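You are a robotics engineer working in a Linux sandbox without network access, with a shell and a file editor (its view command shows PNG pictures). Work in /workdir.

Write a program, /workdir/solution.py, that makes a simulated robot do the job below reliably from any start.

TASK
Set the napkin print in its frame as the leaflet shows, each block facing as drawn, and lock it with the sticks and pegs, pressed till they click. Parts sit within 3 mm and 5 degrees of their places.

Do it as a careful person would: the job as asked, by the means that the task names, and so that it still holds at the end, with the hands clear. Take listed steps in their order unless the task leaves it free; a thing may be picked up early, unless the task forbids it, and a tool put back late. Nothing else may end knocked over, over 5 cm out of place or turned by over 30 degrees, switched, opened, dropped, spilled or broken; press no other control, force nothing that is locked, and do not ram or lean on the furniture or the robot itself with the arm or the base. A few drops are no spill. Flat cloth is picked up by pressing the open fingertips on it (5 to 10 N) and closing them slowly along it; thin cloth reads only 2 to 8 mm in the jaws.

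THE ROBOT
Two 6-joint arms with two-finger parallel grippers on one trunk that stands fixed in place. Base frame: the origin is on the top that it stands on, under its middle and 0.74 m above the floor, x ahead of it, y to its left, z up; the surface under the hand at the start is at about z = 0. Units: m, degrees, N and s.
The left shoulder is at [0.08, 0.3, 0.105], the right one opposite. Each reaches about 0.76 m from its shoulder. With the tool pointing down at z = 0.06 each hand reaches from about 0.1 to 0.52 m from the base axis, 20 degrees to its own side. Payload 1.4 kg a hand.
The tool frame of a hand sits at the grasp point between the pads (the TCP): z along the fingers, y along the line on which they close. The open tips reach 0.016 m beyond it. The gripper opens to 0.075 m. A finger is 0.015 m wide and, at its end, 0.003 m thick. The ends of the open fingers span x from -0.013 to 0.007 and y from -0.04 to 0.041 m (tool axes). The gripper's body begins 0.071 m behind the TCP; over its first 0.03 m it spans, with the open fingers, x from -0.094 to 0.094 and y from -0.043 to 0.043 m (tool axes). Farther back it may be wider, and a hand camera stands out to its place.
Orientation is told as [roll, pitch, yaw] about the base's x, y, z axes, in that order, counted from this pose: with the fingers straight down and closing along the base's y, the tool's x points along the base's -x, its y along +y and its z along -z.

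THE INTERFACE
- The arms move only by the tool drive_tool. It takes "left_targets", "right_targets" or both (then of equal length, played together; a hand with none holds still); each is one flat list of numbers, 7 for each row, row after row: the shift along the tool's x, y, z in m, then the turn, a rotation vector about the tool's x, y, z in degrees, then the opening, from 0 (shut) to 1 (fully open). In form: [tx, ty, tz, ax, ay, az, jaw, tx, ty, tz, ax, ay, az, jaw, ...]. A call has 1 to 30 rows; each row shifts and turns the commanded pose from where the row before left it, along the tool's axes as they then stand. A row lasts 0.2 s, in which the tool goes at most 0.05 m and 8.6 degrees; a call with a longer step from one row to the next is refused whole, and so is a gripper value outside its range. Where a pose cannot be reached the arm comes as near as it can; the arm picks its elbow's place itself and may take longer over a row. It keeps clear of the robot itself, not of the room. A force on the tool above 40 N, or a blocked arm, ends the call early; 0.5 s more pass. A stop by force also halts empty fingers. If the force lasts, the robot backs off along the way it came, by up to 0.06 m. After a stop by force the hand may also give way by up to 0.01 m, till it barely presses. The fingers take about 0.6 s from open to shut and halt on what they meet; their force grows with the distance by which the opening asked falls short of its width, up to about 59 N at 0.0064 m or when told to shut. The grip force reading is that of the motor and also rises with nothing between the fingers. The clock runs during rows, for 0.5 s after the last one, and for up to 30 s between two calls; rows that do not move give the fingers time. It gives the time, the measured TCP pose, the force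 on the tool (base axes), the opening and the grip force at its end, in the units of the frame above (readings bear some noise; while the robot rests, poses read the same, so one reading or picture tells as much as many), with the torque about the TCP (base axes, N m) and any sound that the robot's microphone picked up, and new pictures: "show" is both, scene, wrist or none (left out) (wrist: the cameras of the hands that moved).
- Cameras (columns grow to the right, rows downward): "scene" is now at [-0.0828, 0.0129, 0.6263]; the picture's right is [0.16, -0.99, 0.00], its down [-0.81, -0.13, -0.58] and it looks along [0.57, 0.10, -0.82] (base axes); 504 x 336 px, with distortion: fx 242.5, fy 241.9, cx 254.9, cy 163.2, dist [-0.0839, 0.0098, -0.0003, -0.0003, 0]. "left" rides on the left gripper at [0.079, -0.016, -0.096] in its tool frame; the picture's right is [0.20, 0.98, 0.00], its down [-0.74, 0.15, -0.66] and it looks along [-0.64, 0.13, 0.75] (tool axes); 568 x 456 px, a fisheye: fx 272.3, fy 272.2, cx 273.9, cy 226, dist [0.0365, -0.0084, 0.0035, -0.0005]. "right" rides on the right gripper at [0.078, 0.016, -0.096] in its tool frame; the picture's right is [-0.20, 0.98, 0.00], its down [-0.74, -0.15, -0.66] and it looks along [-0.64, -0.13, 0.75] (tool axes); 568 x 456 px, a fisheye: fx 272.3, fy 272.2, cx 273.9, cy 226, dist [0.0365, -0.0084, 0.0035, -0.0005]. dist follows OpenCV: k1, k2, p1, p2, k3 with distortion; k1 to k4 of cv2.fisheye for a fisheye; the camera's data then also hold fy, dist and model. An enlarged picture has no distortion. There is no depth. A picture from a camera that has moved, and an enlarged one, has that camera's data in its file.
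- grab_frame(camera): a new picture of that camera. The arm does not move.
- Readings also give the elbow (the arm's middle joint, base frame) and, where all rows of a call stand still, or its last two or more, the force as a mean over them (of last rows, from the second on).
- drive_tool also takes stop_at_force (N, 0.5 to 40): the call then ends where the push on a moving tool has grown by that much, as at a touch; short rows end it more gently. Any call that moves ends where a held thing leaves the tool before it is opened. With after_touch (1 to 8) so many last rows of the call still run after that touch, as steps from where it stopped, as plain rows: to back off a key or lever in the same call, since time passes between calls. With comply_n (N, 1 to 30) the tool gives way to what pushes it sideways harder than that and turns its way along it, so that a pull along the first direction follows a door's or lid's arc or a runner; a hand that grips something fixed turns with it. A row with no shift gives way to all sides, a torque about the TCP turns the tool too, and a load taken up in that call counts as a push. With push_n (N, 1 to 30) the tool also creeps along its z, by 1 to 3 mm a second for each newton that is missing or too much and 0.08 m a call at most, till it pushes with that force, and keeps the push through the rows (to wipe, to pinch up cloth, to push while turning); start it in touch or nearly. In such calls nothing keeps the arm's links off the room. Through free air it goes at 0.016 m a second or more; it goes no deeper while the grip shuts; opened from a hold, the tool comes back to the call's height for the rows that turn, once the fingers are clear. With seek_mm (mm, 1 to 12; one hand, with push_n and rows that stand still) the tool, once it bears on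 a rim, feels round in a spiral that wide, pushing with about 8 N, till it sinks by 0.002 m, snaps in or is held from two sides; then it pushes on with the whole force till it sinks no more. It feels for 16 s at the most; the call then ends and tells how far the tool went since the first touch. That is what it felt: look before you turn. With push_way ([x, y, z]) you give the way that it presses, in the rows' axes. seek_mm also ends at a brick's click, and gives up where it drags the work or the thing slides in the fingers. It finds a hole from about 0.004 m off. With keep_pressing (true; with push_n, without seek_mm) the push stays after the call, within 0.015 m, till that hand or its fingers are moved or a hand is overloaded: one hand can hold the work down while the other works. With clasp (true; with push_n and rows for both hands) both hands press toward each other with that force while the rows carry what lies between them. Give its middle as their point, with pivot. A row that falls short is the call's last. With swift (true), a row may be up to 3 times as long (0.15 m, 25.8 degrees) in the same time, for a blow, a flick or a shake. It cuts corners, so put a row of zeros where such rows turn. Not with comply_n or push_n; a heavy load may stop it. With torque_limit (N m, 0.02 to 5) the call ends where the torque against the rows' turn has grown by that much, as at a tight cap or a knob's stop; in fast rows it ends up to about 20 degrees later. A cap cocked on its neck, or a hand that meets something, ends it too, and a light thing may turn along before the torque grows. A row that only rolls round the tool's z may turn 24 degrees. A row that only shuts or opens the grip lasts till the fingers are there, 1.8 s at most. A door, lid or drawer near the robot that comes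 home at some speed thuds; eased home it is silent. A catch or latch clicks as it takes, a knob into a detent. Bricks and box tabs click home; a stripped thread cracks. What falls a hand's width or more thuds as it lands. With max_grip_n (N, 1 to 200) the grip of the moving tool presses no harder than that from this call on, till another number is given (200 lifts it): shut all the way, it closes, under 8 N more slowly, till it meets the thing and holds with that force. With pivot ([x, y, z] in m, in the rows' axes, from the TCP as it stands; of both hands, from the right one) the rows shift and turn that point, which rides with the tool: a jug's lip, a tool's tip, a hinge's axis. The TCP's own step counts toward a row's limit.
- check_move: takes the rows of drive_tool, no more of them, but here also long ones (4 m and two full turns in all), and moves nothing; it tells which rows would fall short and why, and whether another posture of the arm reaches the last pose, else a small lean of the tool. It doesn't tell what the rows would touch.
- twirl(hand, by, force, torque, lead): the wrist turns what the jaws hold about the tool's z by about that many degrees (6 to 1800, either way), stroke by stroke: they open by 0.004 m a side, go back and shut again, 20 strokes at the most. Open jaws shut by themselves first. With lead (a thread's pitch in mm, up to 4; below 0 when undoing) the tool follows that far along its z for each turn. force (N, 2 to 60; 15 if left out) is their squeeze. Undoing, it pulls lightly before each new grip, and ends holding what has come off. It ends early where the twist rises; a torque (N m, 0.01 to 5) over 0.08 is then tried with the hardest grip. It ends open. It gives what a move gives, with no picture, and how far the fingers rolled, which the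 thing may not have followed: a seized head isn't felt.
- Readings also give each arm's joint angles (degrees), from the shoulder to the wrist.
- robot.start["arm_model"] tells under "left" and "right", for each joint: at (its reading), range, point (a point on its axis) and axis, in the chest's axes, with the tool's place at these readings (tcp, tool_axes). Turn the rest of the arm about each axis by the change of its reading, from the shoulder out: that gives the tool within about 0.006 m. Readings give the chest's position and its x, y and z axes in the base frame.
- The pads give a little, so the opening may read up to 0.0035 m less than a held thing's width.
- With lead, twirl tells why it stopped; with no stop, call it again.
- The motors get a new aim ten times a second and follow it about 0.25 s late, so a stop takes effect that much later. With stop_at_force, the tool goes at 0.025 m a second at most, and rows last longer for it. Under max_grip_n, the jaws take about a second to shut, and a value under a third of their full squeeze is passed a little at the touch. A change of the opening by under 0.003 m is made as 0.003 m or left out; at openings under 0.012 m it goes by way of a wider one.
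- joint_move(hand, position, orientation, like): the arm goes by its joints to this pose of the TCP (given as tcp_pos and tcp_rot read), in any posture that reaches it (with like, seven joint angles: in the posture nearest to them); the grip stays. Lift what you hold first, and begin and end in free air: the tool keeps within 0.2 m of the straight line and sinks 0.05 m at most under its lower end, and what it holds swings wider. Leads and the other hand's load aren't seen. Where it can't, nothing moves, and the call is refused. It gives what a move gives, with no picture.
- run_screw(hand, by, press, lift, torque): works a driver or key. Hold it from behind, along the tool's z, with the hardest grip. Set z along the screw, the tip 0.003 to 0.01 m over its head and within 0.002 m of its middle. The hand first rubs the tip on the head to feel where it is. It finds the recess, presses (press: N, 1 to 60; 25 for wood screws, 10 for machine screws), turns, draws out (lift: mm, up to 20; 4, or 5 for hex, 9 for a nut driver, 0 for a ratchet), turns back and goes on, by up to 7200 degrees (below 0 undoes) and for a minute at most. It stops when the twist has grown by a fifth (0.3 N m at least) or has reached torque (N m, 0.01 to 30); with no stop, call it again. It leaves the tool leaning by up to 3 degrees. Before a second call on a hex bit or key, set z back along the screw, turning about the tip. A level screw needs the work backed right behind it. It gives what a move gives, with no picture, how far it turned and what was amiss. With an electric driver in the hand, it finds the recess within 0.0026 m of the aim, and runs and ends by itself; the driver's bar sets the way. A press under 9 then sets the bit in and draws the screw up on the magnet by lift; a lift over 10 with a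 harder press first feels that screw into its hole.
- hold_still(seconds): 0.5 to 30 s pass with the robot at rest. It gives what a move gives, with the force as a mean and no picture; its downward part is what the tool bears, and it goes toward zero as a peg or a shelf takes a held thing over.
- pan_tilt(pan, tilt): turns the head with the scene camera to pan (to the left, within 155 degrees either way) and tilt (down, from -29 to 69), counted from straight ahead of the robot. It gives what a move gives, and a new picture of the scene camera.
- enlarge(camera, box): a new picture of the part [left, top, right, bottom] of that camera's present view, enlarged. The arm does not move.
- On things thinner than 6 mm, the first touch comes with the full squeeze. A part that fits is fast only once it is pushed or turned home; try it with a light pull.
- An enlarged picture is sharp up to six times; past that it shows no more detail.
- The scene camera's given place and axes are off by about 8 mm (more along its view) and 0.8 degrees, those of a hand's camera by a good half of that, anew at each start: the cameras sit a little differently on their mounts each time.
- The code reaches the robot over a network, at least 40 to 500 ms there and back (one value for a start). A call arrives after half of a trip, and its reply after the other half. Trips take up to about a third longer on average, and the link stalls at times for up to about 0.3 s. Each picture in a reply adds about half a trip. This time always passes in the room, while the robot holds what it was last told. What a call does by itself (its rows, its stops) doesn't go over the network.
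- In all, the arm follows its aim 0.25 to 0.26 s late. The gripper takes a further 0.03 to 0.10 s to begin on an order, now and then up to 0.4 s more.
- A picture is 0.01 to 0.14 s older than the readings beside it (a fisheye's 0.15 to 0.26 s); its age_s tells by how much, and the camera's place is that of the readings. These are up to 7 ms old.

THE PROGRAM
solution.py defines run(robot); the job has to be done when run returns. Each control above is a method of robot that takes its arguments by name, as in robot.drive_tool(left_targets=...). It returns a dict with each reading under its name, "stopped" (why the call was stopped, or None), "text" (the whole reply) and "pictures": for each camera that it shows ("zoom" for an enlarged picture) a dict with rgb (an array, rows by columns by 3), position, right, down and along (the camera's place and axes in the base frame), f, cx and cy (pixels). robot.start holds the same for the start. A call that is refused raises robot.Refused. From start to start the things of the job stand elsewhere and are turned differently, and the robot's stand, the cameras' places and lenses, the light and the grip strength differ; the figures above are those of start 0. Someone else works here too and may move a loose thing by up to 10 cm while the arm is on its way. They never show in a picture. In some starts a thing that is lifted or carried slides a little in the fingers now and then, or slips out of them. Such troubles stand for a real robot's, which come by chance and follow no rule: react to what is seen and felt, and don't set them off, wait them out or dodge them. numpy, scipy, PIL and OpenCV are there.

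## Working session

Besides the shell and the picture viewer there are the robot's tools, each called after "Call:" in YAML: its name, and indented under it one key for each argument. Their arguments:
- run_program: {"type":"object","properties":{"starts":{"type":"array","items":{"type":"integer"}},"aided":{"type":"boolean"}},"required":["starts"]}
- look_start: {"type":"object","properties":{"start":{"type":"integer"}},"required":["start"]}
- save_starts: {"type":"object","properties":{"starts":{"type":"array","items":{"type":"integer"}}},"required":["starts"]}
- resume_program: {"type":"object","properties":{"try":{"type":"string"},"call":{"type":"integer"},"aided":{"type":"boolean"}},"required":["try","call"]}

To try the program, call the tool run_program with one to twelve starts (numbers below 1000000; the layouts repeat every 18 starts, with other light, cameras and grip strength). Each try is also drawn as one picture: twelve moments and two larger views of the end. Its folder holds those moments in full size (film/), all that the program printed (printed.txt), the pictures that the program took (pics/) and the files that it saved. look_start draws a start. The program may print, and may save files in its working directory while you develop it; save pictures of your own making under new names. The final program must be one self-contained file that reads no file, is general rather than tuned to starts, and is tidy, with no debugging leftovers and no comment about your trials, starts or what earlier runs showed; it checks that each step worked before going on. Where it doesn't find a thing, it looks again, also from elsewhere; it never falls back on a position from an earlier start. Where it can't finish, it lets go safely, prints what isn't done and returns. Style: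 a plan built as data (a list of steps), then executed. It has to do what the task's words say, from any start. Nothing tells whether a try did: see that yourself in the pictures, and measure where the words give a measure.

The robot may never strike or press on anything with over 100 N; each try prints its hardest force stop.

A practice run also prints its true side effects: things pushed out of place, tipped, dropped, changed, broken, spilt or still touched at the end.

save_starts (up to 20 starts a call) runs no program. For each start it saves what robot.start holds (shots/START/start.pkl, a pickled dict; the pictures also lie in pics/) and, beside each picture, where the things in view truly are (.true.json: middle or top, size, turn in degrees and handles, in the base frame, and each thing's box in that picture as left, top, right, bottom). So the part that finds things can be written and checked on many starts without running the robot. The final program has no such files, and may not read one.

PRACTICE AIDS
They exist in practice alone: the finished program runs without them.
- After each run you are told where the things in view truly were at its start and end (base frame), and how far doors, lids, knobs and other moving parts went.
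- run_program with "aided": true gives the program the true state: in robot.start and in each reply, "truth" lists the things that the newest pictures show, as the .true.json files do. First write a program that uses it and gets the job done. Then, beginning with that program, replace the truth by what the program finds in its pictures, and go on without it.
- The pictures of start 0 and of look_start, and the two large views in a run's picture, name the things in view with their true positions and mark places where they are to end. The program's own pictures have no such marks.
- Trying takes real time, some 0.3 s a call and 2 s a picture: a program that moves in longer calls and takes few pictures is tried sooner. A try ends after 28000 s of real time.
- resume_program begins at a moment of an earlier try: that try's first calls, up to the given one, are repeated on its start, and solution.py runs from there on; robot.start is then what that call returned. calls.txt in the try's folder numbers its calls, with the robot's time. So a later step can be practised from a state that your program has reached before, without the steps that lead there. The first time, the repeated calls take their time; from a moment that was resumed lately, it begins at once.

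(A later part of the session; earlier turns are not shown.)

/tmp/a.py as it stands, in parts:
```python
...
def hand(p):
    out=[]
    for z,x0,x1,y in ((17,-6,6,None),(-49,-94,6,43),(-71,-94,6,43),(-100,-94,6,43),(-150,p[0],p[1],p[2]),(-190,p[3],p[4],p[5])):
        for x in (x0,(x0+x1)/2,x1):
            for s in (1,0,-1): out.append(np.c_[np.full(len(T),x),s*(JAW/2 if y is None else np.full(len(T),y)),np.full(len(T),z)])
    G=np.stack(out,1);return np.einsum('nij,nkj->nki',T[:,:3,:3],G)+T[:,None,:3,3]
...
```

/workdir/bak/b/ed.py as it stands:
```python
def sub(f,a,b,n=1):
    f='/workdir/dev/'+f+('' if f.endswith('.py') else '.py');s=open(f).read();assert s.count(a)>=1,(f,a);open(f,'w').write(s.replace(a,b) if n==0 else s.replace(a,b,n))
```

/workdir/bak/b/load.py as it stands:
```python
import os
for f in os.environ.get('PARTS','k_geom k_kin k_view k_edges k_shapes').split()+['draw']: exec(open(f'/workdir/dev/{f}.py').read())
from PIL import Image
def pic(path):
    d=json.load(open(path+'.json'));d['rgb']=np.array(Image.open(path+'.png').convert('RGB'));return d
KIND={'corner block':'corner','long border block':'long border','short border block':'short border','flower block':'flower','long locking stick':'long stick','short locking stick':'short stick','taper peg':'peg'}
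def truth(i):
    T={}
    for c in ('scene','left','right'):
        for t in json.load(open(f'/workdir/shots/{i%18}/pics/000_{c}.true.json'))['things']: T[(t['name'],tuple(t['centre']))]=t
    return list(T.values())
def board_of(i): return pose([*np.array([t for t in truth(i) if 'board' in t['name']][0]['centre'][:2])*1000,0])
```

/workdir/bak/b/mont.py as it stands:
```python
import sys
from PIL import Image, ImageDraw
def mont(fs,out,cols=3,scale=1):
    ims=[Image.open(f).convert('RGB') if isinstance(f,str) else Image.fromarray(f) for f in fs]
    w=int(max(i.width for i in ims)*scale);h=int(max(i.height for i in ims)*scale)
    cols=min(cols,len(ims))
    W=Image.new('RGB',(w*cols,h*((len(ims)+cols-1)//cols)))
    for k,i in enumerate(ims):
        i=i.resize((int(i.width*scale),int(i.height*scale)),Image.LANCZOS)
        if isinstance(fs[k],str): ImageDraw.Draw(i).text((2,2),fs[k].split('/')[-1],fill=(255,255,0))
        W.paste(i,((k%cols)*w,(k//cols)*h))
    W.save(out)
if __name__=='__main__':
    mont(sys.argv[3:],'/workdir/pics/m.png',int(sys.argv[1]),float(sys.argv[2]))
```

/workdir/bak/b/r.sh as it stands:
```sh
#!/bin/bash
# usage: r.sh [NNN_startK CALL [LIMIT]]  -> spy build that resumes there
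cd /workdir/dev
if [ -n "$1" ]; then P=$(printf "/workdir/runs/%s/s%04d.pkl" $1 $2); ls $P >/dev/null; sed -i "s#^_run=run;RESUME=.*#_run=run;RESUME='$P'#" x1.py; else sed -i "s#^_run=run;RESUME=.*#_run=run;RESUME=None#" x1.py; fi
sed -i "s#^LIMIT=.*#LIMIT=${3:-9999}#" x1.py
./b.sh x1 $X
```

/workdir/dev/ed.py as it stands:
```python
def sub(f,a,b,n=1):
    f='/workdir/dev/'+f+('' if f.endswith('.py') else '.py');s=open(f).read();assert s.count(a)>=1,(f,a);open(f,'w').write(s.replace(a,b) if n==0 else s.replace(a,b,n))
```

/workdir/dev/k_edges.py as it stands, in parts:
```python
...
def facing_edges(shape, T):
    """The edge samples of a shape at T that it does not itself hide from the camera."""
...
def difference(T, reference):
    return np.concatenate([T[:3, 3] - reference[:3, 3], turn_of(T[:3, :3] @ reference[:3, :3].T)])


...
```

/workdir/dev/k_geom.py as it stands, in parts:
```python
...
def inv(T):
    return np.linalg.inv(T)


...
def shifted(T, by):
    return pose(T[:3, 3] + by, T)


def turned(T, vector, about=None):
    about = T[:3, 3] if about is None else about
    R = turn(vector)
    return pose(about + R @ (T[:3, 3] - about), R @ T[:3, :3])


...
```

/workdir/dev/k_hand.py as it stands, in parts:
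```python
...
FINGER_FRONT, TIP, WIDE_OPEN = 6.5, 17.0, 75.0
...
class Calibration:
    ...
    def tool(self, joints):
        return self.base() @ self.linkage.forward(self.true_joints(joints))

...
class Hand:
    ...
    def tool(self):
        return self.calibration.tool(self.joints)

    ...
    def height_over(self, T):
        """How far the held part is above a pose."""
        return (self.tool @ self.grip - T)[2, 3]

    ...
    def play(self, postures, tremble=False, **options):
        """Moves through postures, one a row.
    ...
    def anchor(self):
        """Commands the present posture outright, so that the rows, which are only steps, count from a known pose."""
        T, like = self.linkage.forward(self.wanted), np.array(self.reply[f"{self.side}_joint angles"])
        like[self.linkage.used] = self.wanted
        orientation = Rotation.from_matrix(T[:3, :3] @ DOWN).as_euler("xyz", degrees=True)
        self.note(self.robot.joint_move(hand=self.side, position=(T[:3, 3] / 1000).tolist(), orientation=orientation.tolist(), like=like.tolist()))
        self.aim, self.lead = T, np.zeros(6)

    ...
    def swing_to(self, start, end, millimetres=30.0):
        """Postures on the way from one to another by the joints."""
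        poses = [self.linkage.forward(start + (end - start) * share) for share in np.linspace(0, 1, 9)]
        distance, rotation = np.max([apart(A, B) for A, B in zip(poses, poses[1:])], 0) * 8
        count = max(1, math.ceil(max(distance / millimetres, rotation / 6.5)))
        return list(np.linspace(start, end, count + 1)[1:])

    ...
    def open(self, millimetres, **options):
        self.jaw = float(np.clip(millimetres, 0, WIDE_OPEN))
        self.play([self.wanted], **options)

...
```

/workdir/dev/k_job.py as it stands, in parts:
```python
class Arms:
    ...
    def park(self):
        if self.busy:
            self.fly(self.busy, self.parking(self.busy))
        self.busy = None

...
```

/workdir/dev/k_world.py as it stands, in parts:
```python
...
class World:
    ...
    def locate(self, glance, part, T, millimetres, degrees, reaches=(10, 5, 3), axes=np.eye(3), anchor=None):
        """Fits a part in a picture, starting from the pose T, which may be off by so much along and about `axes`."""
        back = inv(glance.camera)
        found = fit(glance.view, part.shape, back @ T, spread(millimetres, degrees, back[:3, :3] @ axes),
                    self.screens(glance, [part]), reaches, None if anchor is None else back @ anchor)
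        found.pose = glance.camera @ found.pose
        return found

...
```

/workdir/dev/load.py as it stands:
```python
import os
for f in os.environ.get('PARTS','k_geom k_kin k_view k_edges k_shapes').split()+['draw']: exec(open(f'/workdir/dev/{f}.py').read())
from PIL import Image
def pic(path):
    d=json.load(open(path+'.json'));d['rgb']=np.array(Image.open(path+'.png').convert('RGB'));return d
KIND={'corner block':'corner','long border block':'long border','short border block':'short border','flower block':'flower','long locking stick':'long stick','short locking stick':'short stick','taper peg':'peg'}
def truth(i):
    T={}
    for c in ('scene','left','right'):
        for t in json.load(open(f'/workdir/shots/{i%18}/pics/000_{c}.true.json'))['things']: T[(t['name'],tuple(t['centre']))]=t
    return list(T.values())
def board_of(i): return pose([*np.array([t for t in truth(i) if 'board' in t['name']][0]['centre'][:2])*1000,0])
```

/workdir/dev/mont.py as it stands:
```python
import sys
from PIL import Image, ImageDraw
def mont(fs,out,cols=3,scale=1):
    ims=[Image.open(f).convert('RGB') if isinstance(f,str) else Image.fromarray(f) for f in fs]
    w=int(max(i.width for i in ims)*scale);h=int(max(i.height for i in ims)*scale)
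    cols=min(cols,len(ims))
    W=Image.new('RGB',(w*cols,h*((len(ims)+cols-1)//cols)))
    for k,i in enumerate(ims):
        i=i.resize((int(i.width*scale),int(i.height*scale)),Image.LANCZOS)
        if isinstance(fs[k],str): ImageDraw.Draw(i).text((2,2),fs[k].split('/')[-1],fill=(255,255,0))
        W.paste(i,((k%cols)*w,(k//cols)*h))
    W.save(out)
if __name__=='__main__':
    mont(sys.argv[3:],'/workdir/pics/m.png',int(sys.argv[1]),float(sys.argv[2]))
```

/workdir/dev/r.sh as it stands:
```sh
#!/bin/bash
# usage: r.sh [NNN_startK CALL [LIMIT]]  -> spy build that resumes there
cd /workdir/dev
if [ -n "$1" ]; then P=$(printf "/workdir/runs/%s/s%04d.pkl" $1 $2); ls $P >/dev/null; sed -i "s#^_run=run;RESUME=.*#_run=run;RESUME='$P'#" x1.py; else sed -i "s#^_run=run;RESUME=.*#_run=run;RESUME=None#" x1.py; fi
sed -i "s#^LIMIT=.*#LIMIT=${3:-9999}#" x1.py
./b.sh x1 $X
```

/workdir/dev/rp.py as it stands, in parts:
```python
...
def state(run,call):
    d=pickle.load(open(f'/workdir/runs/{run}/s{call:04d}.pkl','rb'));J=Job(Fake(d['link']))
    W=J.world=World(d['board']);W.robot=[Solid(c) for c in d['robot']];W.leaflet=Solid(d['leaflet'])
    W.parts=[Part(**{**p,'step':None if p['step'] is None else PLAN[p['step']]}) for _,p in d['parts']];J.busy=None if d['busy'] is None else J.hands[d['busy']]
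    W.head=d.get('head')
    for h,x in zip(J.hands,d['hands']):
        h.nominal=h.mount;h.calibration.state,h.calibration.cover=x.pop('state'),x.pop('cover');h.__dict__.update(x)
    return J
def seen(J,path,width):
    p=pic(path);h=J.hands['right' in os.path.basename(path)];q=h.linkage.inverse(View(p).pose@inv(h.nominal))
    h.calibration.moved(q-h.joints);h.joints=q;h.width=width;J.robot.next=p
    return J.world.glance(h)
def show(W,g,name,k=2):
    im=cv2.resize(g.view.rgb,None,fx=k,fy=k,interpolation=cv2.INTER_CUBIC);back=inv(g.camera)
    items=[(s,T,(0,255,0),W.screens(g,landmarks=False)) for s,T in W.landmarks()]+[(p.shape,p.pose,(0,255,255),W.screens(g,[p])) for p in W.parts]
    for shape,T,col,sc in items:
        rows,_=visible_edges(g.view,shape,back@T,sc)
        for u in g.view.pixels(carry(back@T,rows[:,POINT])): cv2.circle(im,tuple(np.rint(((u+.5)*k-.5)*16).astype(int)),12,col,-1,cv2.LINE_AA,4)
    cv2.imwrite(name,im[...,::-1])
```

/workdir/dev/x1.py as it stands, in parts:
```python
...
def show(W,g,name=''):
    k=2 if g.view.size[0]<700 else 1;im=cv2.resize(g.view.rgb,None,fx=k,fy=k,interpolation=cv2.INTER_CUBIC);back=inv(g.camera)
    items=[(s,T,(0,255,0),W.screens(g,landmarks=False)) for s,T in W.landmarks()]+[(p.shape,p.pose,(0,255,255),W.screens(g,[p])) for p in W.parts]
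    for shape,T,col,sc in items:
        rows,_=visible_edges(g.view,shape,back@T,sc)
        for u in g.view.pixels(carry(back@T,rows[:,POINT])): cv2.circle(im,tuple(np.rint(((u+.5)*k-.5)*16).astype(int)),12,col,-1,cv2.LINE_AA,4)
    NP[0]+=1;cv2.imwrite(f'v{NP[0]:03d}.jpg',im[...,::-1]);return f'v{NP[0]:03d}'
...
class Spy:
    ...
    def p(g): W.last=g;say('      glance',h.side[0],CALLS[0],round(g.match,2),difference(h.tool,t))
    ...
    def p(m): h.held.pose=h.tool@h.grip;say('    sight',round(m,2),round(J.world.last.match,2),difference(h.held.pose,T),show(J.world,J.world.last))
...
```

```bash
cd /workdir; cat > dev/gt2.py <<'E'
exec(open('/workdir/dev/rp.py').read())
cases=pickle.load(open('/workdir/dev/grips.pkl','rb'))
ims=[]
for run,call,step,side,grip,w,path,m,d in cases:
    if step!='long stick': continue
    J=state(run,call);h=J.hands[side=='right'];part=[p for p in J.world.parts if p.kind==step][0];h.held=part;h.grip=grip
    g=seen(J,path,w);tool=g.camera@inv(h.mount);out=[]
    for mm,dg in (((2.5,.4,2.5),(.8,4,.8)),((1.5,.4,.8),(.8,1.0,.8)),((1.0,.4,.4),(.8,.5,.8))):
        f=J.world.locate(g,part,tool@grip,mm,dg,axes=tool[:3,:3]);dd=difference(inv(tool)@f.pose,grip);out.append(f'{f.match:.2f} {dd[[0,1,2,4]]}'.ljust(30))
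    print(run[4:],path[-9:],m,'|',*out)
    if len(ims)<6 and run[-3:] in ('246','208','206','185','242'):
        part.pose=tool@grip;show(J.world,g,f'/workdir/pics/g{len(ims)}.png',1);ims.append(1)
E
python dev/gt2.py; python dev/mont.py 3 1 pics/g[0-5].png
```

```text
start206 /512_left 0.64 | 0.43 [-0.   0.3  0.1 -0.7]     0.50 [-0.2 -0.2  0.2 -0.1]     0.50 [-0.2 -0.3  0.1 -0. ]    
start206 /521_left 0.5 | 0.52 [-0.1 -0.  -0.5  3.3]     0.54 [-0.3  0.  -0.1  0.4]     0.53 [-0.3  0.1 -0.   0.1]    
start218 /614_left 0.76 | 0.76 [-0.8  0.1 -1.4  0.2]     0.75 [-0.8  0.3 -0.3  0. ]     0.75 [-0.8  0.3 -0.1  0. ]    
start218 /619_left 0.75 | 0.74 [-0.9  0.3  1.4 -1.9]     0.72 [-0.9  0.2  0.2 -0.9]     0.70 [-0.9  0.2  0.  -0.2]    
start223 /683_left 0.51 | 0.51 [-1.8 -0.1  0.1  0.2]     0.51 [-1.8 -0.1  0.1  0. ]     0.50 [-1.7 -0.1  0.   0. ]    
start223 /692_left 0.64 | 0.63 [-1.9 -0.1 -1.   1. ]     0.64 [-1.8 -0.  -0.3  0.3]     0.64 [-1.7  0.  -0.1  0.1]    
start237 /619_left 0.8 | 0.79 [ 0.5  0.3  2.9 -1.2]     0.79 [ 0.5  0.1  0.8 -0.1]     0.78 [ 0.   0.1  0.2 -0.2]    
start237 /624_left 0.83 | 0.81 [ 0.6  0.3  2.9 -1.3]     0.81 [0.5 0.1 0.6 0.2]         0.81 [ 0.   0.   0.1 -0.1]    
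start238 /575_left 0.49 | 0.57 [ 1.   0.3 -3.2  6.4]     0.34 [ 1.  -0.2  0.2  0.4]     0.33 [ 0.9 -0.2  0.   0.1]    
start238 /581_left 0.64 | 0.64 [ 1.  -0.3  1.1 -1.7]     0.60 [ 0.3 -0.4  0.3 -0.2]     0.58 [ 0.1 -0.4  0.1 -0. ]    
start238 654_right 0.57 | 0.57 [0.2 0.  1.2 0.2]         0.56 [ 0.   0.2  0.5 -0.2]     0.56 [ 0.1  0.3  0.2 -0.1]    
start238 664_right 0.53 | 0.52 [0.5 0.2 0.8 0.7]         0.52 [0.3 0.3 0.2 0.3]         0.51 [0.2 0.3 0.1 0.1]        
start242 /680_left 0.58 | 0.58 [-0.2  0.3 -2.1  3.1]     0.57 [-0.1  0.6 -0.6  1. ]     0.57 [-0.1  0.8 -0.2  0.2]    
start242 /689_left 0.51 | 0.52 [-0.3  0.   0.1 -1.2]     0.51 [-0.5 -0.   0.1 -0.3]     0.51 [-0.5 -0.   0.  -0.1]    
start246 573_right 0.73 | 0.59 [-0.6  0.1  0.4 -0. ]     0.59 [-0.6  0.1  0.1 -0. ]     0.59 [-0.5  0.1  0.  -0. ]    
start246 733_right 0.67 | 0.67 [-0.7  0.1  0.3 -0.2]     0.67 [-0.7  0.1  0.1 -0.1]     0.67 [-0.3  0.1  0.  -0. ]    
start246 739_right 0.75 | 0.75 [-0.5  0.1 -0.1 -1.6]     0.74 [-0.5 -0.   0.  -0.4]     0.73 [-0.5 -0.   0.  -0.1]    
start249 /552_left 0.65 | 0.65 [-0.3  0.4 -2.7  3.9]     0.65 [-0.1  0.8 -0.6  0.7]     0.64 [-0.1  0.8 -0.2  0.2]    
start249 /559_left 0.73 | 0.67 [-0.3  0.2 -0.3 -1.3]     0.68 [-0.3  0.3 -0.  -0.5]     0.69 [-0.2  0.4 -0.  -0.1]    
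start208 /581_left 0.62 | 0.60 [ 0.3 -0.4 -1.5  7. ]     0.52 [-0.4 -0.3  0.3  0.3]     0.51 [-0.4 -0.4  0.1  0.2]    
start208 617_right 0.5 | 0.52 [0.1 0.  1.3 0.4]         0.52 [-0.1  0.2  0.4  0.1]     0.52 [-0.2  0.2  0.1  0. ]    
start208 625_right 0.63 | 0.62 [-0.   0.3  0.8  0.3]     0.62 [-0.1  0.4  0.3  0.1]     0.62 [-0.2  0.4  0.1  0. ]    
start185 /505_left 0.57 | 0.58 [-1.6 -0.2 -1.6  6.2]     0.47 [-1.6  0.1 -0.3  0.6]     0.45 [-1.6  0.1 -0.1  0.2]    
start185 /511_left 0.51 | 0.50 [-1.3 -0.1 -1.   4.2]     0.43 [-1.4  0.1 -0.4  0.8]     0.42 [-1.4  0.2 -0.1  0.2]    
```

View /workdir/pics/m.png

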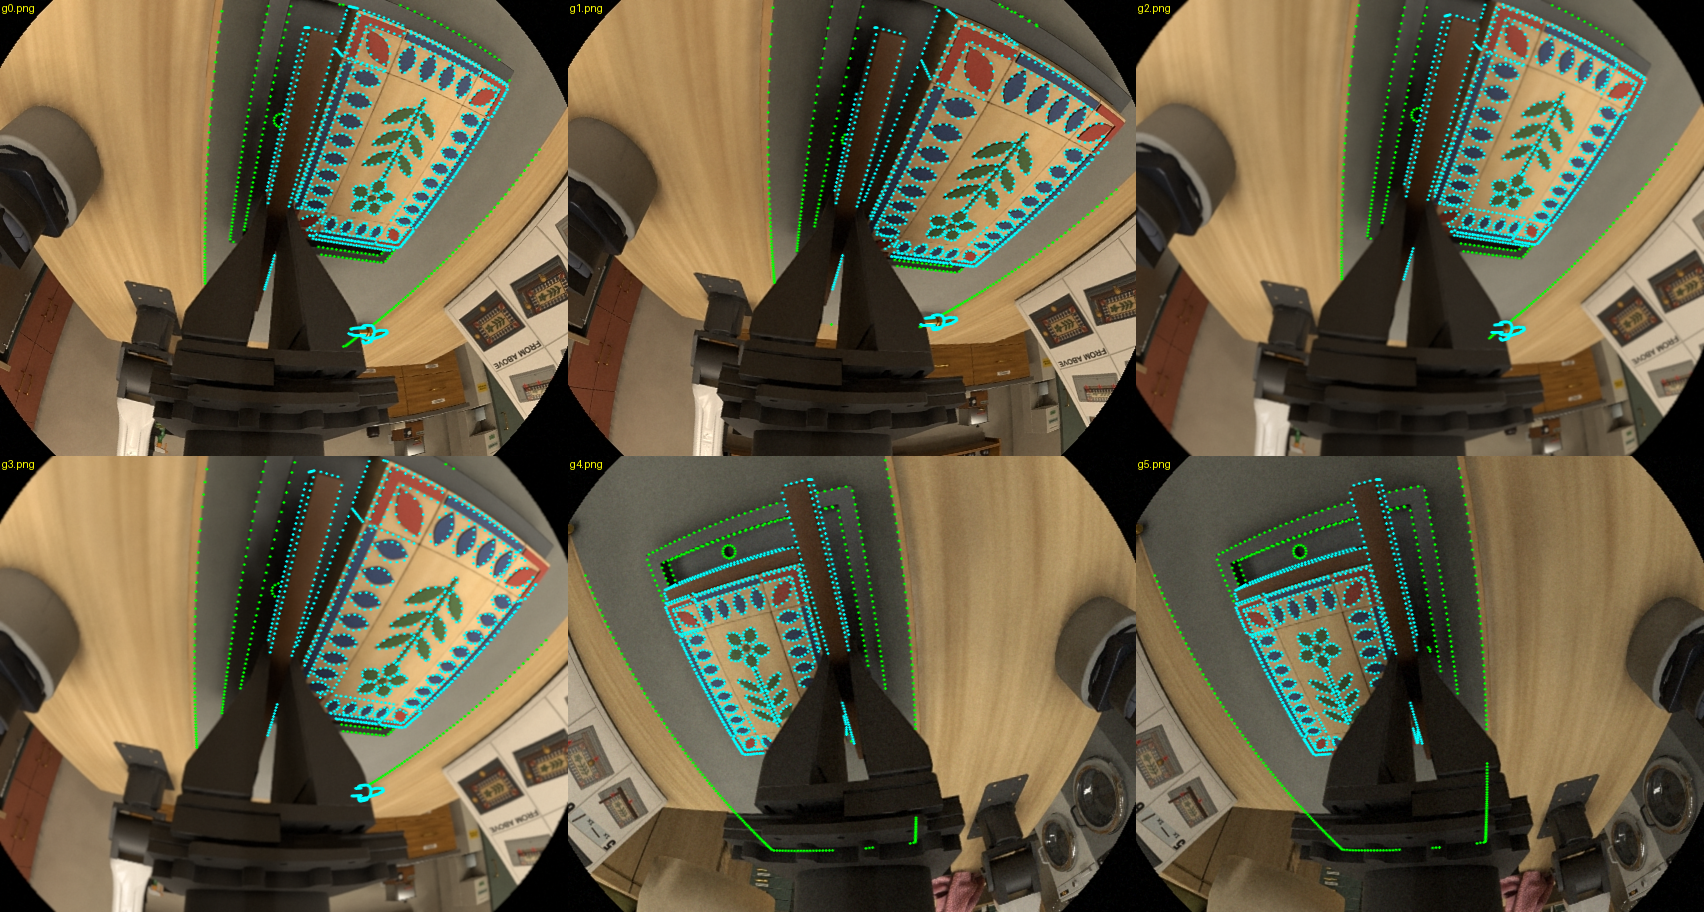

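```bash
cd /workdir; mkdir -p bak/c; cp dev/k_*.py bak/c/; PYTHONPATH=/workdir/dev python3 - <<'E'
from ed import sub
sub('k_job','''        """Looks at the frame and at the part in the fingers, and corrects both the arm and the grip by that."""
        glance, part = self.world.glance(hand), hand.held
        tool = glance.camera @ inv(hand.mount)

        def sighting(shift=0 * X, spin=0):
            start = tool @ turned(shifted(hand.grip, shift), spin * Y, TIP * Z)
            return self.world.locate(glance, part, start, (2.5, 0.4, 2.5), (0.8, 4, 0.8), axes=tool[:3, :3])

        found = sighting()
''','''        """Looks at the frame and at the part in the fingers, and corrects both the arm and the grip by that.

        A stick is seen along its length, which tells little of its tilt, so it has to show a slide very clearly.
        """
        glance, part = self.world.glance(hand), hand.held
        tool, is_stick = glance.camera @ inv(hand.mount), "stick" in part.kind

        def sighting(shift=0 * X, spin=0, slack=2.5):
            start = tool @ turned(shifted(hand.grip, shift), spin * Y, TIP * Z)
            return self.world.locate(glance, part, start, (slack, 0.4, slack), (0.8, 1.6 * slack, 0.8), axes=tool[:3, :3])

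        found = sighting(slack={"long stick": 0.8, "short stick": 1.8}.get(part.kind, 2.5))
''')
sub('k_job','''            found = other if other.match > found.match + 0.12 else found
        if found.match < (0.35 if "stick" in part.kind else 0.45):''','''            found = other if other.match > max(found.match + 0.12, 0.8 * is_stick) else found
        if found.match < (0.25 if is_stick else 0.45):''')
sub('k_job','hand.height_over(release) < 2.2','hand.height_over(release) < 3.2')
sub('k_hand','''        for force in (10, 15, 20, 24, 28, 32):
            if "snap" not in self.heard:''','''        for force in (10, 15, 20, 24, 28):
            if "snap" not in self.heard and np.linalg.norm(self.force) < 32:''')
E
grep -n "STOP\|anchor\|Trouble" runs/041_start238/log.txt | cut -c1-220; grep -n -B12 -A25 "STOP" runs/041_start238/log.txt | cut -c1-200 | tail -60
```

```text
1:    anchor left 2 [-1.9 -1.2 -0.6 -0.1  0.3 -0.3] -> [-0.3  0.6  0.   0.2 -0.1 -0.1]
2:    anchor right 4 [-1.4  0.  -2.7  0.2  0.1  0.1] -> [-0.  -0.1 -1.1  0.2  0.2  0.3]
107:   !! pick Trouble('the flower is not where it was')
108:   !! fetch Trouble('the flower is not where it was')
110:    anchor left 185 [-1.6 -1.   1.2  0.  -0.1 -0.2] -> [-0.7 -0.7  1.3  0.  -0.1 -0.2]
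310:   !! fetch Trouble('the long stick does not go down between the walls')
313:    anchor left 553 [-1.9 -3.8  4.6 -0.2  0.2  0.2] -> [-1.   0.2  2.6  0.3  0.2  0.1]
314:    anchor left 555 [-1.   0.   2.6  0.3  0.2  0.1] -> [-1.   0.   2.6  0.3  0.2  0.1]
371:      STOP 682 stopped in row 3 (left hand): the force on the tool passed its limit at 44 N (the readings are from after the stop); the commanded pose is now the measured one
372:   !! play Trouble('the left arm was stopped: stopped in row 3 (left hand): the force on the tool passed its limit at 44 N (the readings are from after the stop); the commanded pose is now the measured one')
373:   !! bear Trouble('the left arm was stopped: stopped in row 3 (left hand): the force on the tool passed its limit at 44 N (the readings are from after the stop); the commanded pose is now the measured one')
374:   !! fetch Trouble('the left arm was stopped: stopped in row 3 (left hand): the force on the tool passed its limit at 44 N (the readings are from after the stop); the commanded pose is now the measured one')
376:    anchor left 685 [  0.4   6.8 -36.4   3.9   1.3   0.8] -> [  0.2   2.6 -10.5   1.4   0.8   0.3]
378:    anchor left 691 [-1.5 -0.4  0.5 -0.1 -0.   0.3] -> [-0.8 -0.2  0.5 -0.1 -0.1  0.2]
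401:    anchor right 740 [-1.8 -3.1 -5.3 -0.5  0.6 -0.2] -> [ 0.5 -2.9 -3.2 -0.6  0.4 -0.2]
437:    anchor right 814 [-0.1  0.8 -0.9  0.3 -0.3 -0.2] -> [ 0.   0.6 -0.7  0.3 -0.3 -0. ]
359-    sight 0.64 0.79 [ 0.2  0.9  2.3  1.  -0.8 -0. ] v087
360-      height over 7.5 [-1.5  4.7]
361-      bear [ -0.  -0. -12.] tip off [-0.7  0.5 -1.6] force [-1.4 -1.1 11.4]  [-54.   18.2  31.4] 64.1
362-      bear [-0. -0. -2.] tip off [-0.5 -0.5  0.9] force [-0.2  0.1  1.8]  [-53.7  17.1  33.9] 66.4
363-      height over 7.5 [-1.9  4.1]
364-    sight 0.77 0.75 [0.1 1.4 0.  3.4 1.  0. ] v088
365-      bear [ -0.  -0. -12.] tip off [-0.6 -0.1 -4.7] force [ 2.2 -0.2  9.7]  [-52.5  13.1  27.8] 60.8
366-      bear [ -0.  -0. -10.] tip off [-0.5 -1.4 -0.2] force [ 0.8  0.9 12.6]  [-52.4  11.4  27.8] 60.5
367-      bear [ -0.  -0. -15.] tip off [-1.2 -1.  -1.1] force [ 0.4 -0.5 15.1]  [-52.9  12.7  26.5] 59.3
368-      bear [ -0.  -0. -20.] tip off [-2.1 -0.6 -2.9] force [-1.4 -2.4 19.9]  [-53.3  13.4  23.5] 56.3
369-      bear [ -0.  -0. -24.] tip off [-5.  -0.3 -2. ] force [-3.6  0.2 29.1]  [-55.6  13.5  21.4] 54.3
370-      bear [ -0.  -0. -28.] tip off [-6.2  0.9 -0.9] force [-7.3 -1.4 37. ]  [-54.9  14.6  20.6] 53.6
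371:      STOP 682 stopped in row 3 (left hand): the force on the tool passed its limit at 44 N (the readings are from after the stop); the commanded pose is now the measured one
372-   !! play Trouble('the left arm was stopped: stopped in row 3 (left hand): the force on the tool passed its limit at 44 N (the readings are from after the stop); the commanded pose is now the mea
373-   !! bear Trouble('the left arm was stopped: stopped in row 3 (left hand): the force on the tool passed its limit at 44 N (the readings are from after the stop); the commanded pose is now the mea
374-   !! fetch Trouble('the left arm was stopped: stopped in row 3 (left hand): the force on the tool passed its limit at 44 N (the readings are from after the stop); the commanded pose is now the me
375-      lag [37.   4.2]
376-    anchor left 685 [  0.4   6.8 -36.4   3.9   1.3   0.8] -> [  0.2   2.6 -10.5   1.4   0.8   0.3]
377-      lag [1.1 0.4]
378-    anchor left 691 [-1.5 -0.4  0.5 -0.1 -0.   0.3] -> [-0.8 -0.2  0.5 -0.1 -0.1  0.2]
379-SURVEY 704 missing {} placed 11 v089
380-FETCH near peg call 704 t 1290.5 cpu 132
381-  pick peg left cost 4.8 at [ 323.5 -217.3   17. ] lean 50 30 tip 17.2 to [-51.8  13.   26.4] final
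382-      lag [3.2 0.3]
383-      glance l 711 0.0 [0. 0. 0. 0. 0. 0.]
384-    examine peg 0.74 [ 1.3 -2.6 -0.1 -0.  -0.   4.5]  v090
385-      glance l 715 0.0 [0. 0. 0. 0. 0. 0.]
386-    examine peg 0.73 [ 2.8 -3.2  0.  -0.  -0.   1.3]  v091
387-FETCH near peg call 715 t 1327.6 cpu 135
388-  pick peg right cost 5.0 at [ 327.6 -223.2   16.9] lean 20 60 tip 15.9 to [-51.8  13.   26.4] final
389-      lag [4.3 0.3]
390-      lag [4.  0.4]
391-      glance r 725 0.56 [ 0.2 -0.5  0.   0.1 -0.  -0.3]
392-    examine peg 0.84 [-3.9  6.5  0.   0.   0.  -6.1]  v092
393-FETCH near peg call 725 t 1352.2 cpu 136
394-  pick peg right cost 5.2 at [ 323.7 -216.7   16.9] lean 20 60 tip 16.0 to [-51.8  13.   26.4] final
395-      lag [3.1 0.1]
396-      glance r 730 0.56 [ 0.   0.   0.1  0.1 -0.1 -0.1]
```

```bash
cd /workdir; PYTHONPATH=/workdir/dev python3 - <<'E'
from ed import sub
sub('k_job','''            hand.play(hand.swing_to(hand.wanted, hand.joints, 8))
            if hand.held''','''            hand.play(hand.swing_to(hand.wanted, hand.joints, 8))
            with contextlib.suppress(self.robot.Refused):
                hand.anchor()
            if hand.held''')
sub('k_job','''            self.park()
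            hand.anchor()
        if self.world:''','''            self.park()
        if self.world:''')
sub('k_geom','from dataclasses import dataclass, field','from dataclasses import dataclass')
E
grep -n "field\|\.shown\|shown" dev/k_*.py; cat dev/k_find.py dev/mk.sh
```

```text
dev/k_edges.py:91:    shown: float = 0.0
dev/k_edges.py:121:        shown = ~solid.hides(np.zeros(3), points, grow)
dev/k_edges.py:122:        rows, points = rows[shown], points[shown]
dev/k_edges.py:176:        rows, shown = visible_edges(view, shape, T, screens)
dev/k_edges.py:192:    return Sighting(T, float(np.average(close, weights=rows[:, WEIGHT])), len(rows), shown, information)


def mosaic(tiles):
    """Joins enlarged pictures taken from one camera pose into a single view."""
    views = [View(tile) for tile in tiles]
    focal = np.mean([view.focal for view in views])
    corners = np.vstack([(np.array([(0, 0), view.size]) - view.centre) * focal / view.focal for view in views])
    centre, size = -corners.min(0), np.ptp(corners, axis=0).astype(int)
    total, weights = np.zeros((*size[::-1], 3), np.float32), np.full(size[::-1], 1e-6, np.float32)
    for view in views:
        scale = focal / view.focal
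        warp = np.column_stack([np.diag(scale), centre - scale * view.centre])
        weight = np.outer(*[np.minimum(np.arange(count), np.arange(count)[::-1]).clip(0, 12) for count in view.size[::-1]])
        weight = cv2.warpAffine(weight.astype(np.float32), warp, size)
        total += cv2.warpAffine(view.rgb, warp, size, flags=cv2.INTER_CUBIC, borderMode=cv2.BORDER_REPLICATE) * weight[..., None]
        weights += weight
    joined = View({**tiles[0], "rgb": (total / weights[..., None]).astype(np.uint8), "f": focal, "fy": focal,
                   "cx": centre[0] + 0.5, "cy": centre[1] + 0.5})
    joined.valid = cv2.erode((weights > 1).astype(np.uint8), np.ones((7, 7)))
    return joined


class Search:
    """Looks all over a picture for shapes that lie on the tops."""

    WAYS = 16

    def __init__(self, glance):
        self.view, self.camera = glance.view, glance.camera
        self.window = 24 if self.view.lens == "fisheye" else 48
        self.gradients = self.slopes(self.view.log)
        self.any_edge = np.maximum(*(self.responses(self.gradients, unit(contrast)) for contrast in (BRIGHTER, (1, 0, -1))))
        self.any_edge = np.maximum(self.any_edge, np.roll(self.any_edge, self.WAYS // 2, 0))
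        self.floor = self.at_height(np.stack(np.indices(self.view.valid.shape)[::-1], -1), 0)

    def at_height(self, pixels, height):
        """The points at a height that show at given pixels."""
        rays = self.view.rays(pixels) @ self.camera[:3, :3].T
        return self.camera[:3, 3] + rays * ((height - self.camera[2, 3]) / np.minimum(rays[..., 2:], -0.05))

    def slopes(self, image):
        smooth = cv2.GaussianBlur(image, (0, 0), 1.1)
        return [cv2.Sobel(smooth, cv2.CV_32F, *way) / 8 * self.view.valid[..., None] for way in ((1, 0), (0, 1))]

    def responses(self, gradients, contrast):
        """How much like an edge with this contrast each pixel is, for each way across it."""
        right, down = (np.pad(gradient @ np.float32(contrast), self.window) for gradient in gradients)
        ways = [(math.cos(a), math.sin(a)) for a in np.arange(self.WAYS) * 2 * math.pi / self.WAYS]
        return np.array([np.clip((c * right + s * down - 0.5 * np.abs(c * down - s * right) - 0.004) * 5000, 0, 255).astype(np.uint8)
                         for c, s in ways])

    def windows(self, where):
        """The top left corners of squares that together cover the marked pixels."""
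        left, size = where.copy(), self.window
        while left.any():
            row, column = np.unravel_index(left.argmax(), left.shape)
            start = max(column - size + 1, 0)
            column = start + left[row:row + size, start:column + 1].any(0).argmax()
            left[row:row + size, column:column + size] = False
            yield row, column

    def score_map(self, shape, T, layers):
        """How well a shape at T, in the camera's axes, lies on edges when it is slid over a window."""
        rows = facing_edges(shape, T)
        total, rows = rows[:, WEIGHT].sum(), rows[::1 + len(rows) // 120]
        at, _, normal = project_edges(self.view, rows, T)
        way = np.rint(np.arctan2(normal[:, 1], normal[:, 0]) / 2 / math.pi * self.WAYS).astype(int) % self.WAYS
        x, y = np.clip(np.rint(at).astype(int) + self.window // 2, 0, self.view.size + self.window).T
        shares = np.float32(rows[:, WEIGHT] / rows[:, WEIGHT].sum() / 255)
        return (np.tensordot(shares, layers[rows[:, CONTRASTS].any(1).astype(int), way, y, x], 1) - 0.2) * math.sqrt(total)

    def peaks(self, shape, groups, where, count):
        """Likely poses of a shape: those of each group that fit best when slid over the pixels in `where`."""
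        if not where.any():
            return []
        contrasts, size, back = shape.edges(500 * (X + Z))[:, CONTRASTS], self.window, inv(self.camera)
        gradients = self.slopes(shape.image(self.view, np.linalg.norm(self.floor[where].mean(0) - self.camera[:3, 3])))
        contrasts = np.unique(contrasts[np.abs(contrasts).sum(1).argmax()].reshape(2, 3), axis=0)
        layers = np.array([self.any_edge, np.max([self.responses(gradients, contrast) for contrast in contrasts], 0)])
        layers, found = np.lib.stride_tricks.sliding_window_view(layers, (size, size), (2, 3)), []
        for (row, column), poses in itertools.product(self.windows(where), groups):
            place, inside = self.at_height((column + size // 2, row + size // 2), poses[0][2, 3]), where[row:row + size, column:column + size]
            maps = np.array([self.score_map(shape, back @ pose(place, T), layers) for T in poses])[:, :len(inside), :inside.shape[1]]
            scores = maps.max(0) * inside
            for y, x in np.argwhere((scores == cv2.dilate(scores, np.ones((15, 15)))) & (scores > 0)):
                T = poses[maps[:, y, x].argmax()]
                found.append((scores[y, x], pose(self.at_height((column + x, row + y), T[2, 3]), T)))
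        kept = []
        for _, T in sorted(found, key=lambda peak: -peak[0]):
            if len(kept) < count and sum(np.linalg.norm(T[:2, 3] - other[:2, 3]) < 15 for other in kept) < 4:
                kept.append(T)
        return kept

    def colours(self, board):
        """Which pixels have which colour, judged against the felt."""
        felt = np.all(np.abs(carry(inv(board), self.floor)[..., :2]) < BOARD_HALF, -1) & (self.view.valid > 0)
        red, green, blue = np.moveaxis(self.view.log - np.median(self.view.log[felt], 0), -1, 0)
        warm, yellow = red - green, green - blue
        return {"red": warm > 0.46, "blue": yellow < -0.2, "green": (warm < -0.12) & (yellow > 0.15),
                "gold": ~grown(~grown(yellow > 0.58, 3), 3),
                "brown": (np.abs(warm - 0.33) < 0.12) & (green < -0.15) & (np.abs(yellow - 0.3) < 0.17),
                "wood": (np.abs(warm - 0.18) < 0.12) & (np.abs(yellow - 0.33) < 0.2) & (green > -0.7)}

    def cornered(self):
        """The pixels around which edges run in more than one way."""
        xx, xy, yy = (cv2.GaussianBlur((a * b).sum(-1), (0, 0), 6) for a, b in itertools.combinations_with_replacement(self.gradients, 2))
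        return xx + yy - np.hypot(xx - yy, 2 * xy) > 2e-4

    def covered_by(self, solids):
        mask = np.zeros_like(self.view.valid)
        for solid in solids:
            cv2.fillConvexPoly(mask, cv2.convexHull(np.int32(self.view.pixels(carry(inv(self.camera), solid.corners)))), 1)
        return mask > 0


def find_board(view):
    """The board's pose in a scene camera's axes, or None."""
    search, back = Search(Glance(view, view.pose)), inv(view.pose)
    where = np.all(np.abs(search.floor[..., :2] - (290, 0)) < (110, 220), -1)
    both, prior = Group([(BOARD, inv(FRAME_ON_BOARD)), (FRAME, np.eye(4))]), spread((50, 50, 15), (1, 1, 3), back[:3, :3])
    best = Sighting(None, 0.5)
    groups = [[pose((BOARD_TOP + off) * Z, turn(yaw * Z)) for yaw in range(-14, 15, 2)] for off in (-28, -14, 0, 14, 28)]
    for T in search.peaks(FRAME, groups, where, 3):
        start = fit(view, FRAME, back @ T, prior, (), (6, 3)).pose
        best = max(best, *(fit(view, both, start, prior, (), (reach, 5, 3)) for reach in (5, 8, 12)), key=by_match)
    return None if best.pose is None else best.pose @ inv(FRAME_ON_BOARD)


def board_on_table(camera, seen):
    """The pose of the board as a camera has seen it, with the camera's own errors taken out: it lies level on the table."""
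    board = camera @ seen
    board = turned(board, swing(board[:3, 2], Z), camera[:3, 3])
    return shifted(board, -board[2, 3] / camera[2, 2] * camera[:3, 2])


def find_leaflet(world, search):
    """The room that the leaflet takes up behind the board."""
    where = np.all(np.abs(carry(inv(world.board), search.floor)[..., :2] - (210, -30)) < (70, 110), -1)
    poses = [pose(axes=turn(yaw * Z)) for yaw in np.arange(-20, 20, 0.8)]
    return LEAFLET.solids[0].moved((search.peaks(LEAFLET, [poses], where, 1) or [world.board @ pose(170 * X)])[0])


@functools.cache
def lying_poses(kind):
    """The ways in which a part may lie about at the felt's height, in groups that differ only in their heading."""
    shape = SHAPES[kind]
    yaws = turn(np.outer(np.arange(0, 360, min(10, 200 / shape.half[0])), Z))
    if kind == "peg":
        return [[pose(17 * Z, R) for R in yaws @ turn(lean * Y)] for lean in (64, 80, 100)] + [[pose(32 * Z, R) for R in (np.eye(3), DOWN)]]
    if "stick" in kind:
        sloping = [[pose(15 * Z, R) for R in yaws @ turn(800 / shape.half[0] / 1.7 * Y) @ face_up(face)] for face in (Z, Y)]
        return sloping + [[pose((BOARD_TOP + shape.half @ face) * Z, R) for R in yaws[:len(yaws) // 2 + 1] @ face_up(face)] for face in (Z, Y)]
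    faces = [face for face in (Z, Y, -Y, X, -X, -Z) if abs(shape.half @ face) < 30]
    groups = [[pose((BOARD_TOP + abs(shape.half @ face)) * Z, R) for R in yaws @ face_up(face)] for face in faces]
    return groups + [[turned(T, 27 * axis) for T in groups[0]] for axis in (X, -X, Y, -Y) if kind == "corner"]


def find_parts(world, glance, search):
    """Adds to the world those of its missing parts that a picture shows: twice by their colours, then by bare wood."""
    colours, view = search.colours(world.board), glance.view
    free = world.within_bounds(search.floor) & (view.valid > 0) & ~search.covered_by(world.part_solids())

    def painted(part, bare):
        points, colour = (part.shape.skin * 0.7, "wood") if bare else (part.shape.paint, part.shape.colour)
        return view.sample(view.pixels(carry(inv(glance.camera) @ part.pose, points)), np.float32(colours[colour] & free)).mean()

    for bare in (False, False, True):
        candidates = []
        for kind, count in world.missing().items():
            shape, groups = SHAPES[kind], lying_poses(kind)
            if not bare:
                where = grown(~grown(~colours[shape.colour], 1) & free, 16 if isinstance(shape, Block) else 3)
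            elif isinstance(shape, Block):
                groups = [poses for poses in groups if poses[0][2, 2] < -0.9 or shape.half[1] > 20 and poses[0][2, 1] > 0.9]
                where = colours["wood"] & search.cornered() & ~search.covered_by(world.tops[2:3])
            else:
                continue
            for T in search.peaks(shape, groups, where & free, 6 + 6 * count):
                part = Part(kind, T)
                found = world.size_up(glance, part, T)
                part.pose = found.pose
                if found.match > SEEN:
                    candidates.append((found.evidence, part))
        for _, part in sorted(candidates, key=lambda candidate: -candidate[0]):
            if part.kind in world.missing() and painted(part, bare) > 0.42:
                world.parts.append(part)
                world.orient(glance, part)
                free &= ~grown(search.covered_by(part.solids()), 2)
#!/bin/bash
cd /workdir/dev; cat $(for f in "$@"; do echo $f.py; done) > ../solution.py; python -m py_compile ../solution.py && rm -rf ../__pycache__
```

```bash
cd /workdir; PYTHONPATH=/workdir/dev python3 - <<'E'
from ed import sub
sub('k_edges','''    shown: float = 0.0
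''','')
sub('k_edges','''can see, and what share of them that is."""
    rows = facing_edges(shape, T)
    total = max(len(rows), 1)
''','''can see."""
    rows = facing_edges(shape, T)
''')
sub('k_edges','return rows, len(rows) / total','return rows')
sub('k_edges','rows, shown = visible_edges','rows = visible_edges')
sub('k_edges','len(rows), shown, information)','len(rows), information)')
sub('k_edges','rows, _ = visible_edges','rows = visible_edges')
E
sed -i 's/rows,_=visible_edges/rows=visible_edges/' dev/x1.py dev/rp.py; grep -n "visible_edges" dev/*.py | grep -v "^dev/e[0-9]"; dev/r.sh "" "" 1200; python -c "import solution"; rm -rf __pycache__
```

```text
dev/draw.py:8:        rows,_=visible_edges(view,shape,T,screens)
dev/draw.py:36:            rows,_=visible_edges(v,tag,T,sc); idx=rows[:,-1].astype(int)
dev/k_edges.py:113:def visible_edges(view, shape, T, screens):
dev/k_edges.py:174:        rows = visible_edges(view, shape, T, screens)
dev/k_edges.py:203:    rows = visible_edges(view, shape, T, screens)
dev/rp.py:27:        rows=visible_edges(g.view,shape,back@T,sc)
dev/x0.py:22:        rows,_=visible_edges(g.view,shape,back@T,sc)
dev/x1.py:11:        rows=visible_edges(g.view,shape,back@T,sc)
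```

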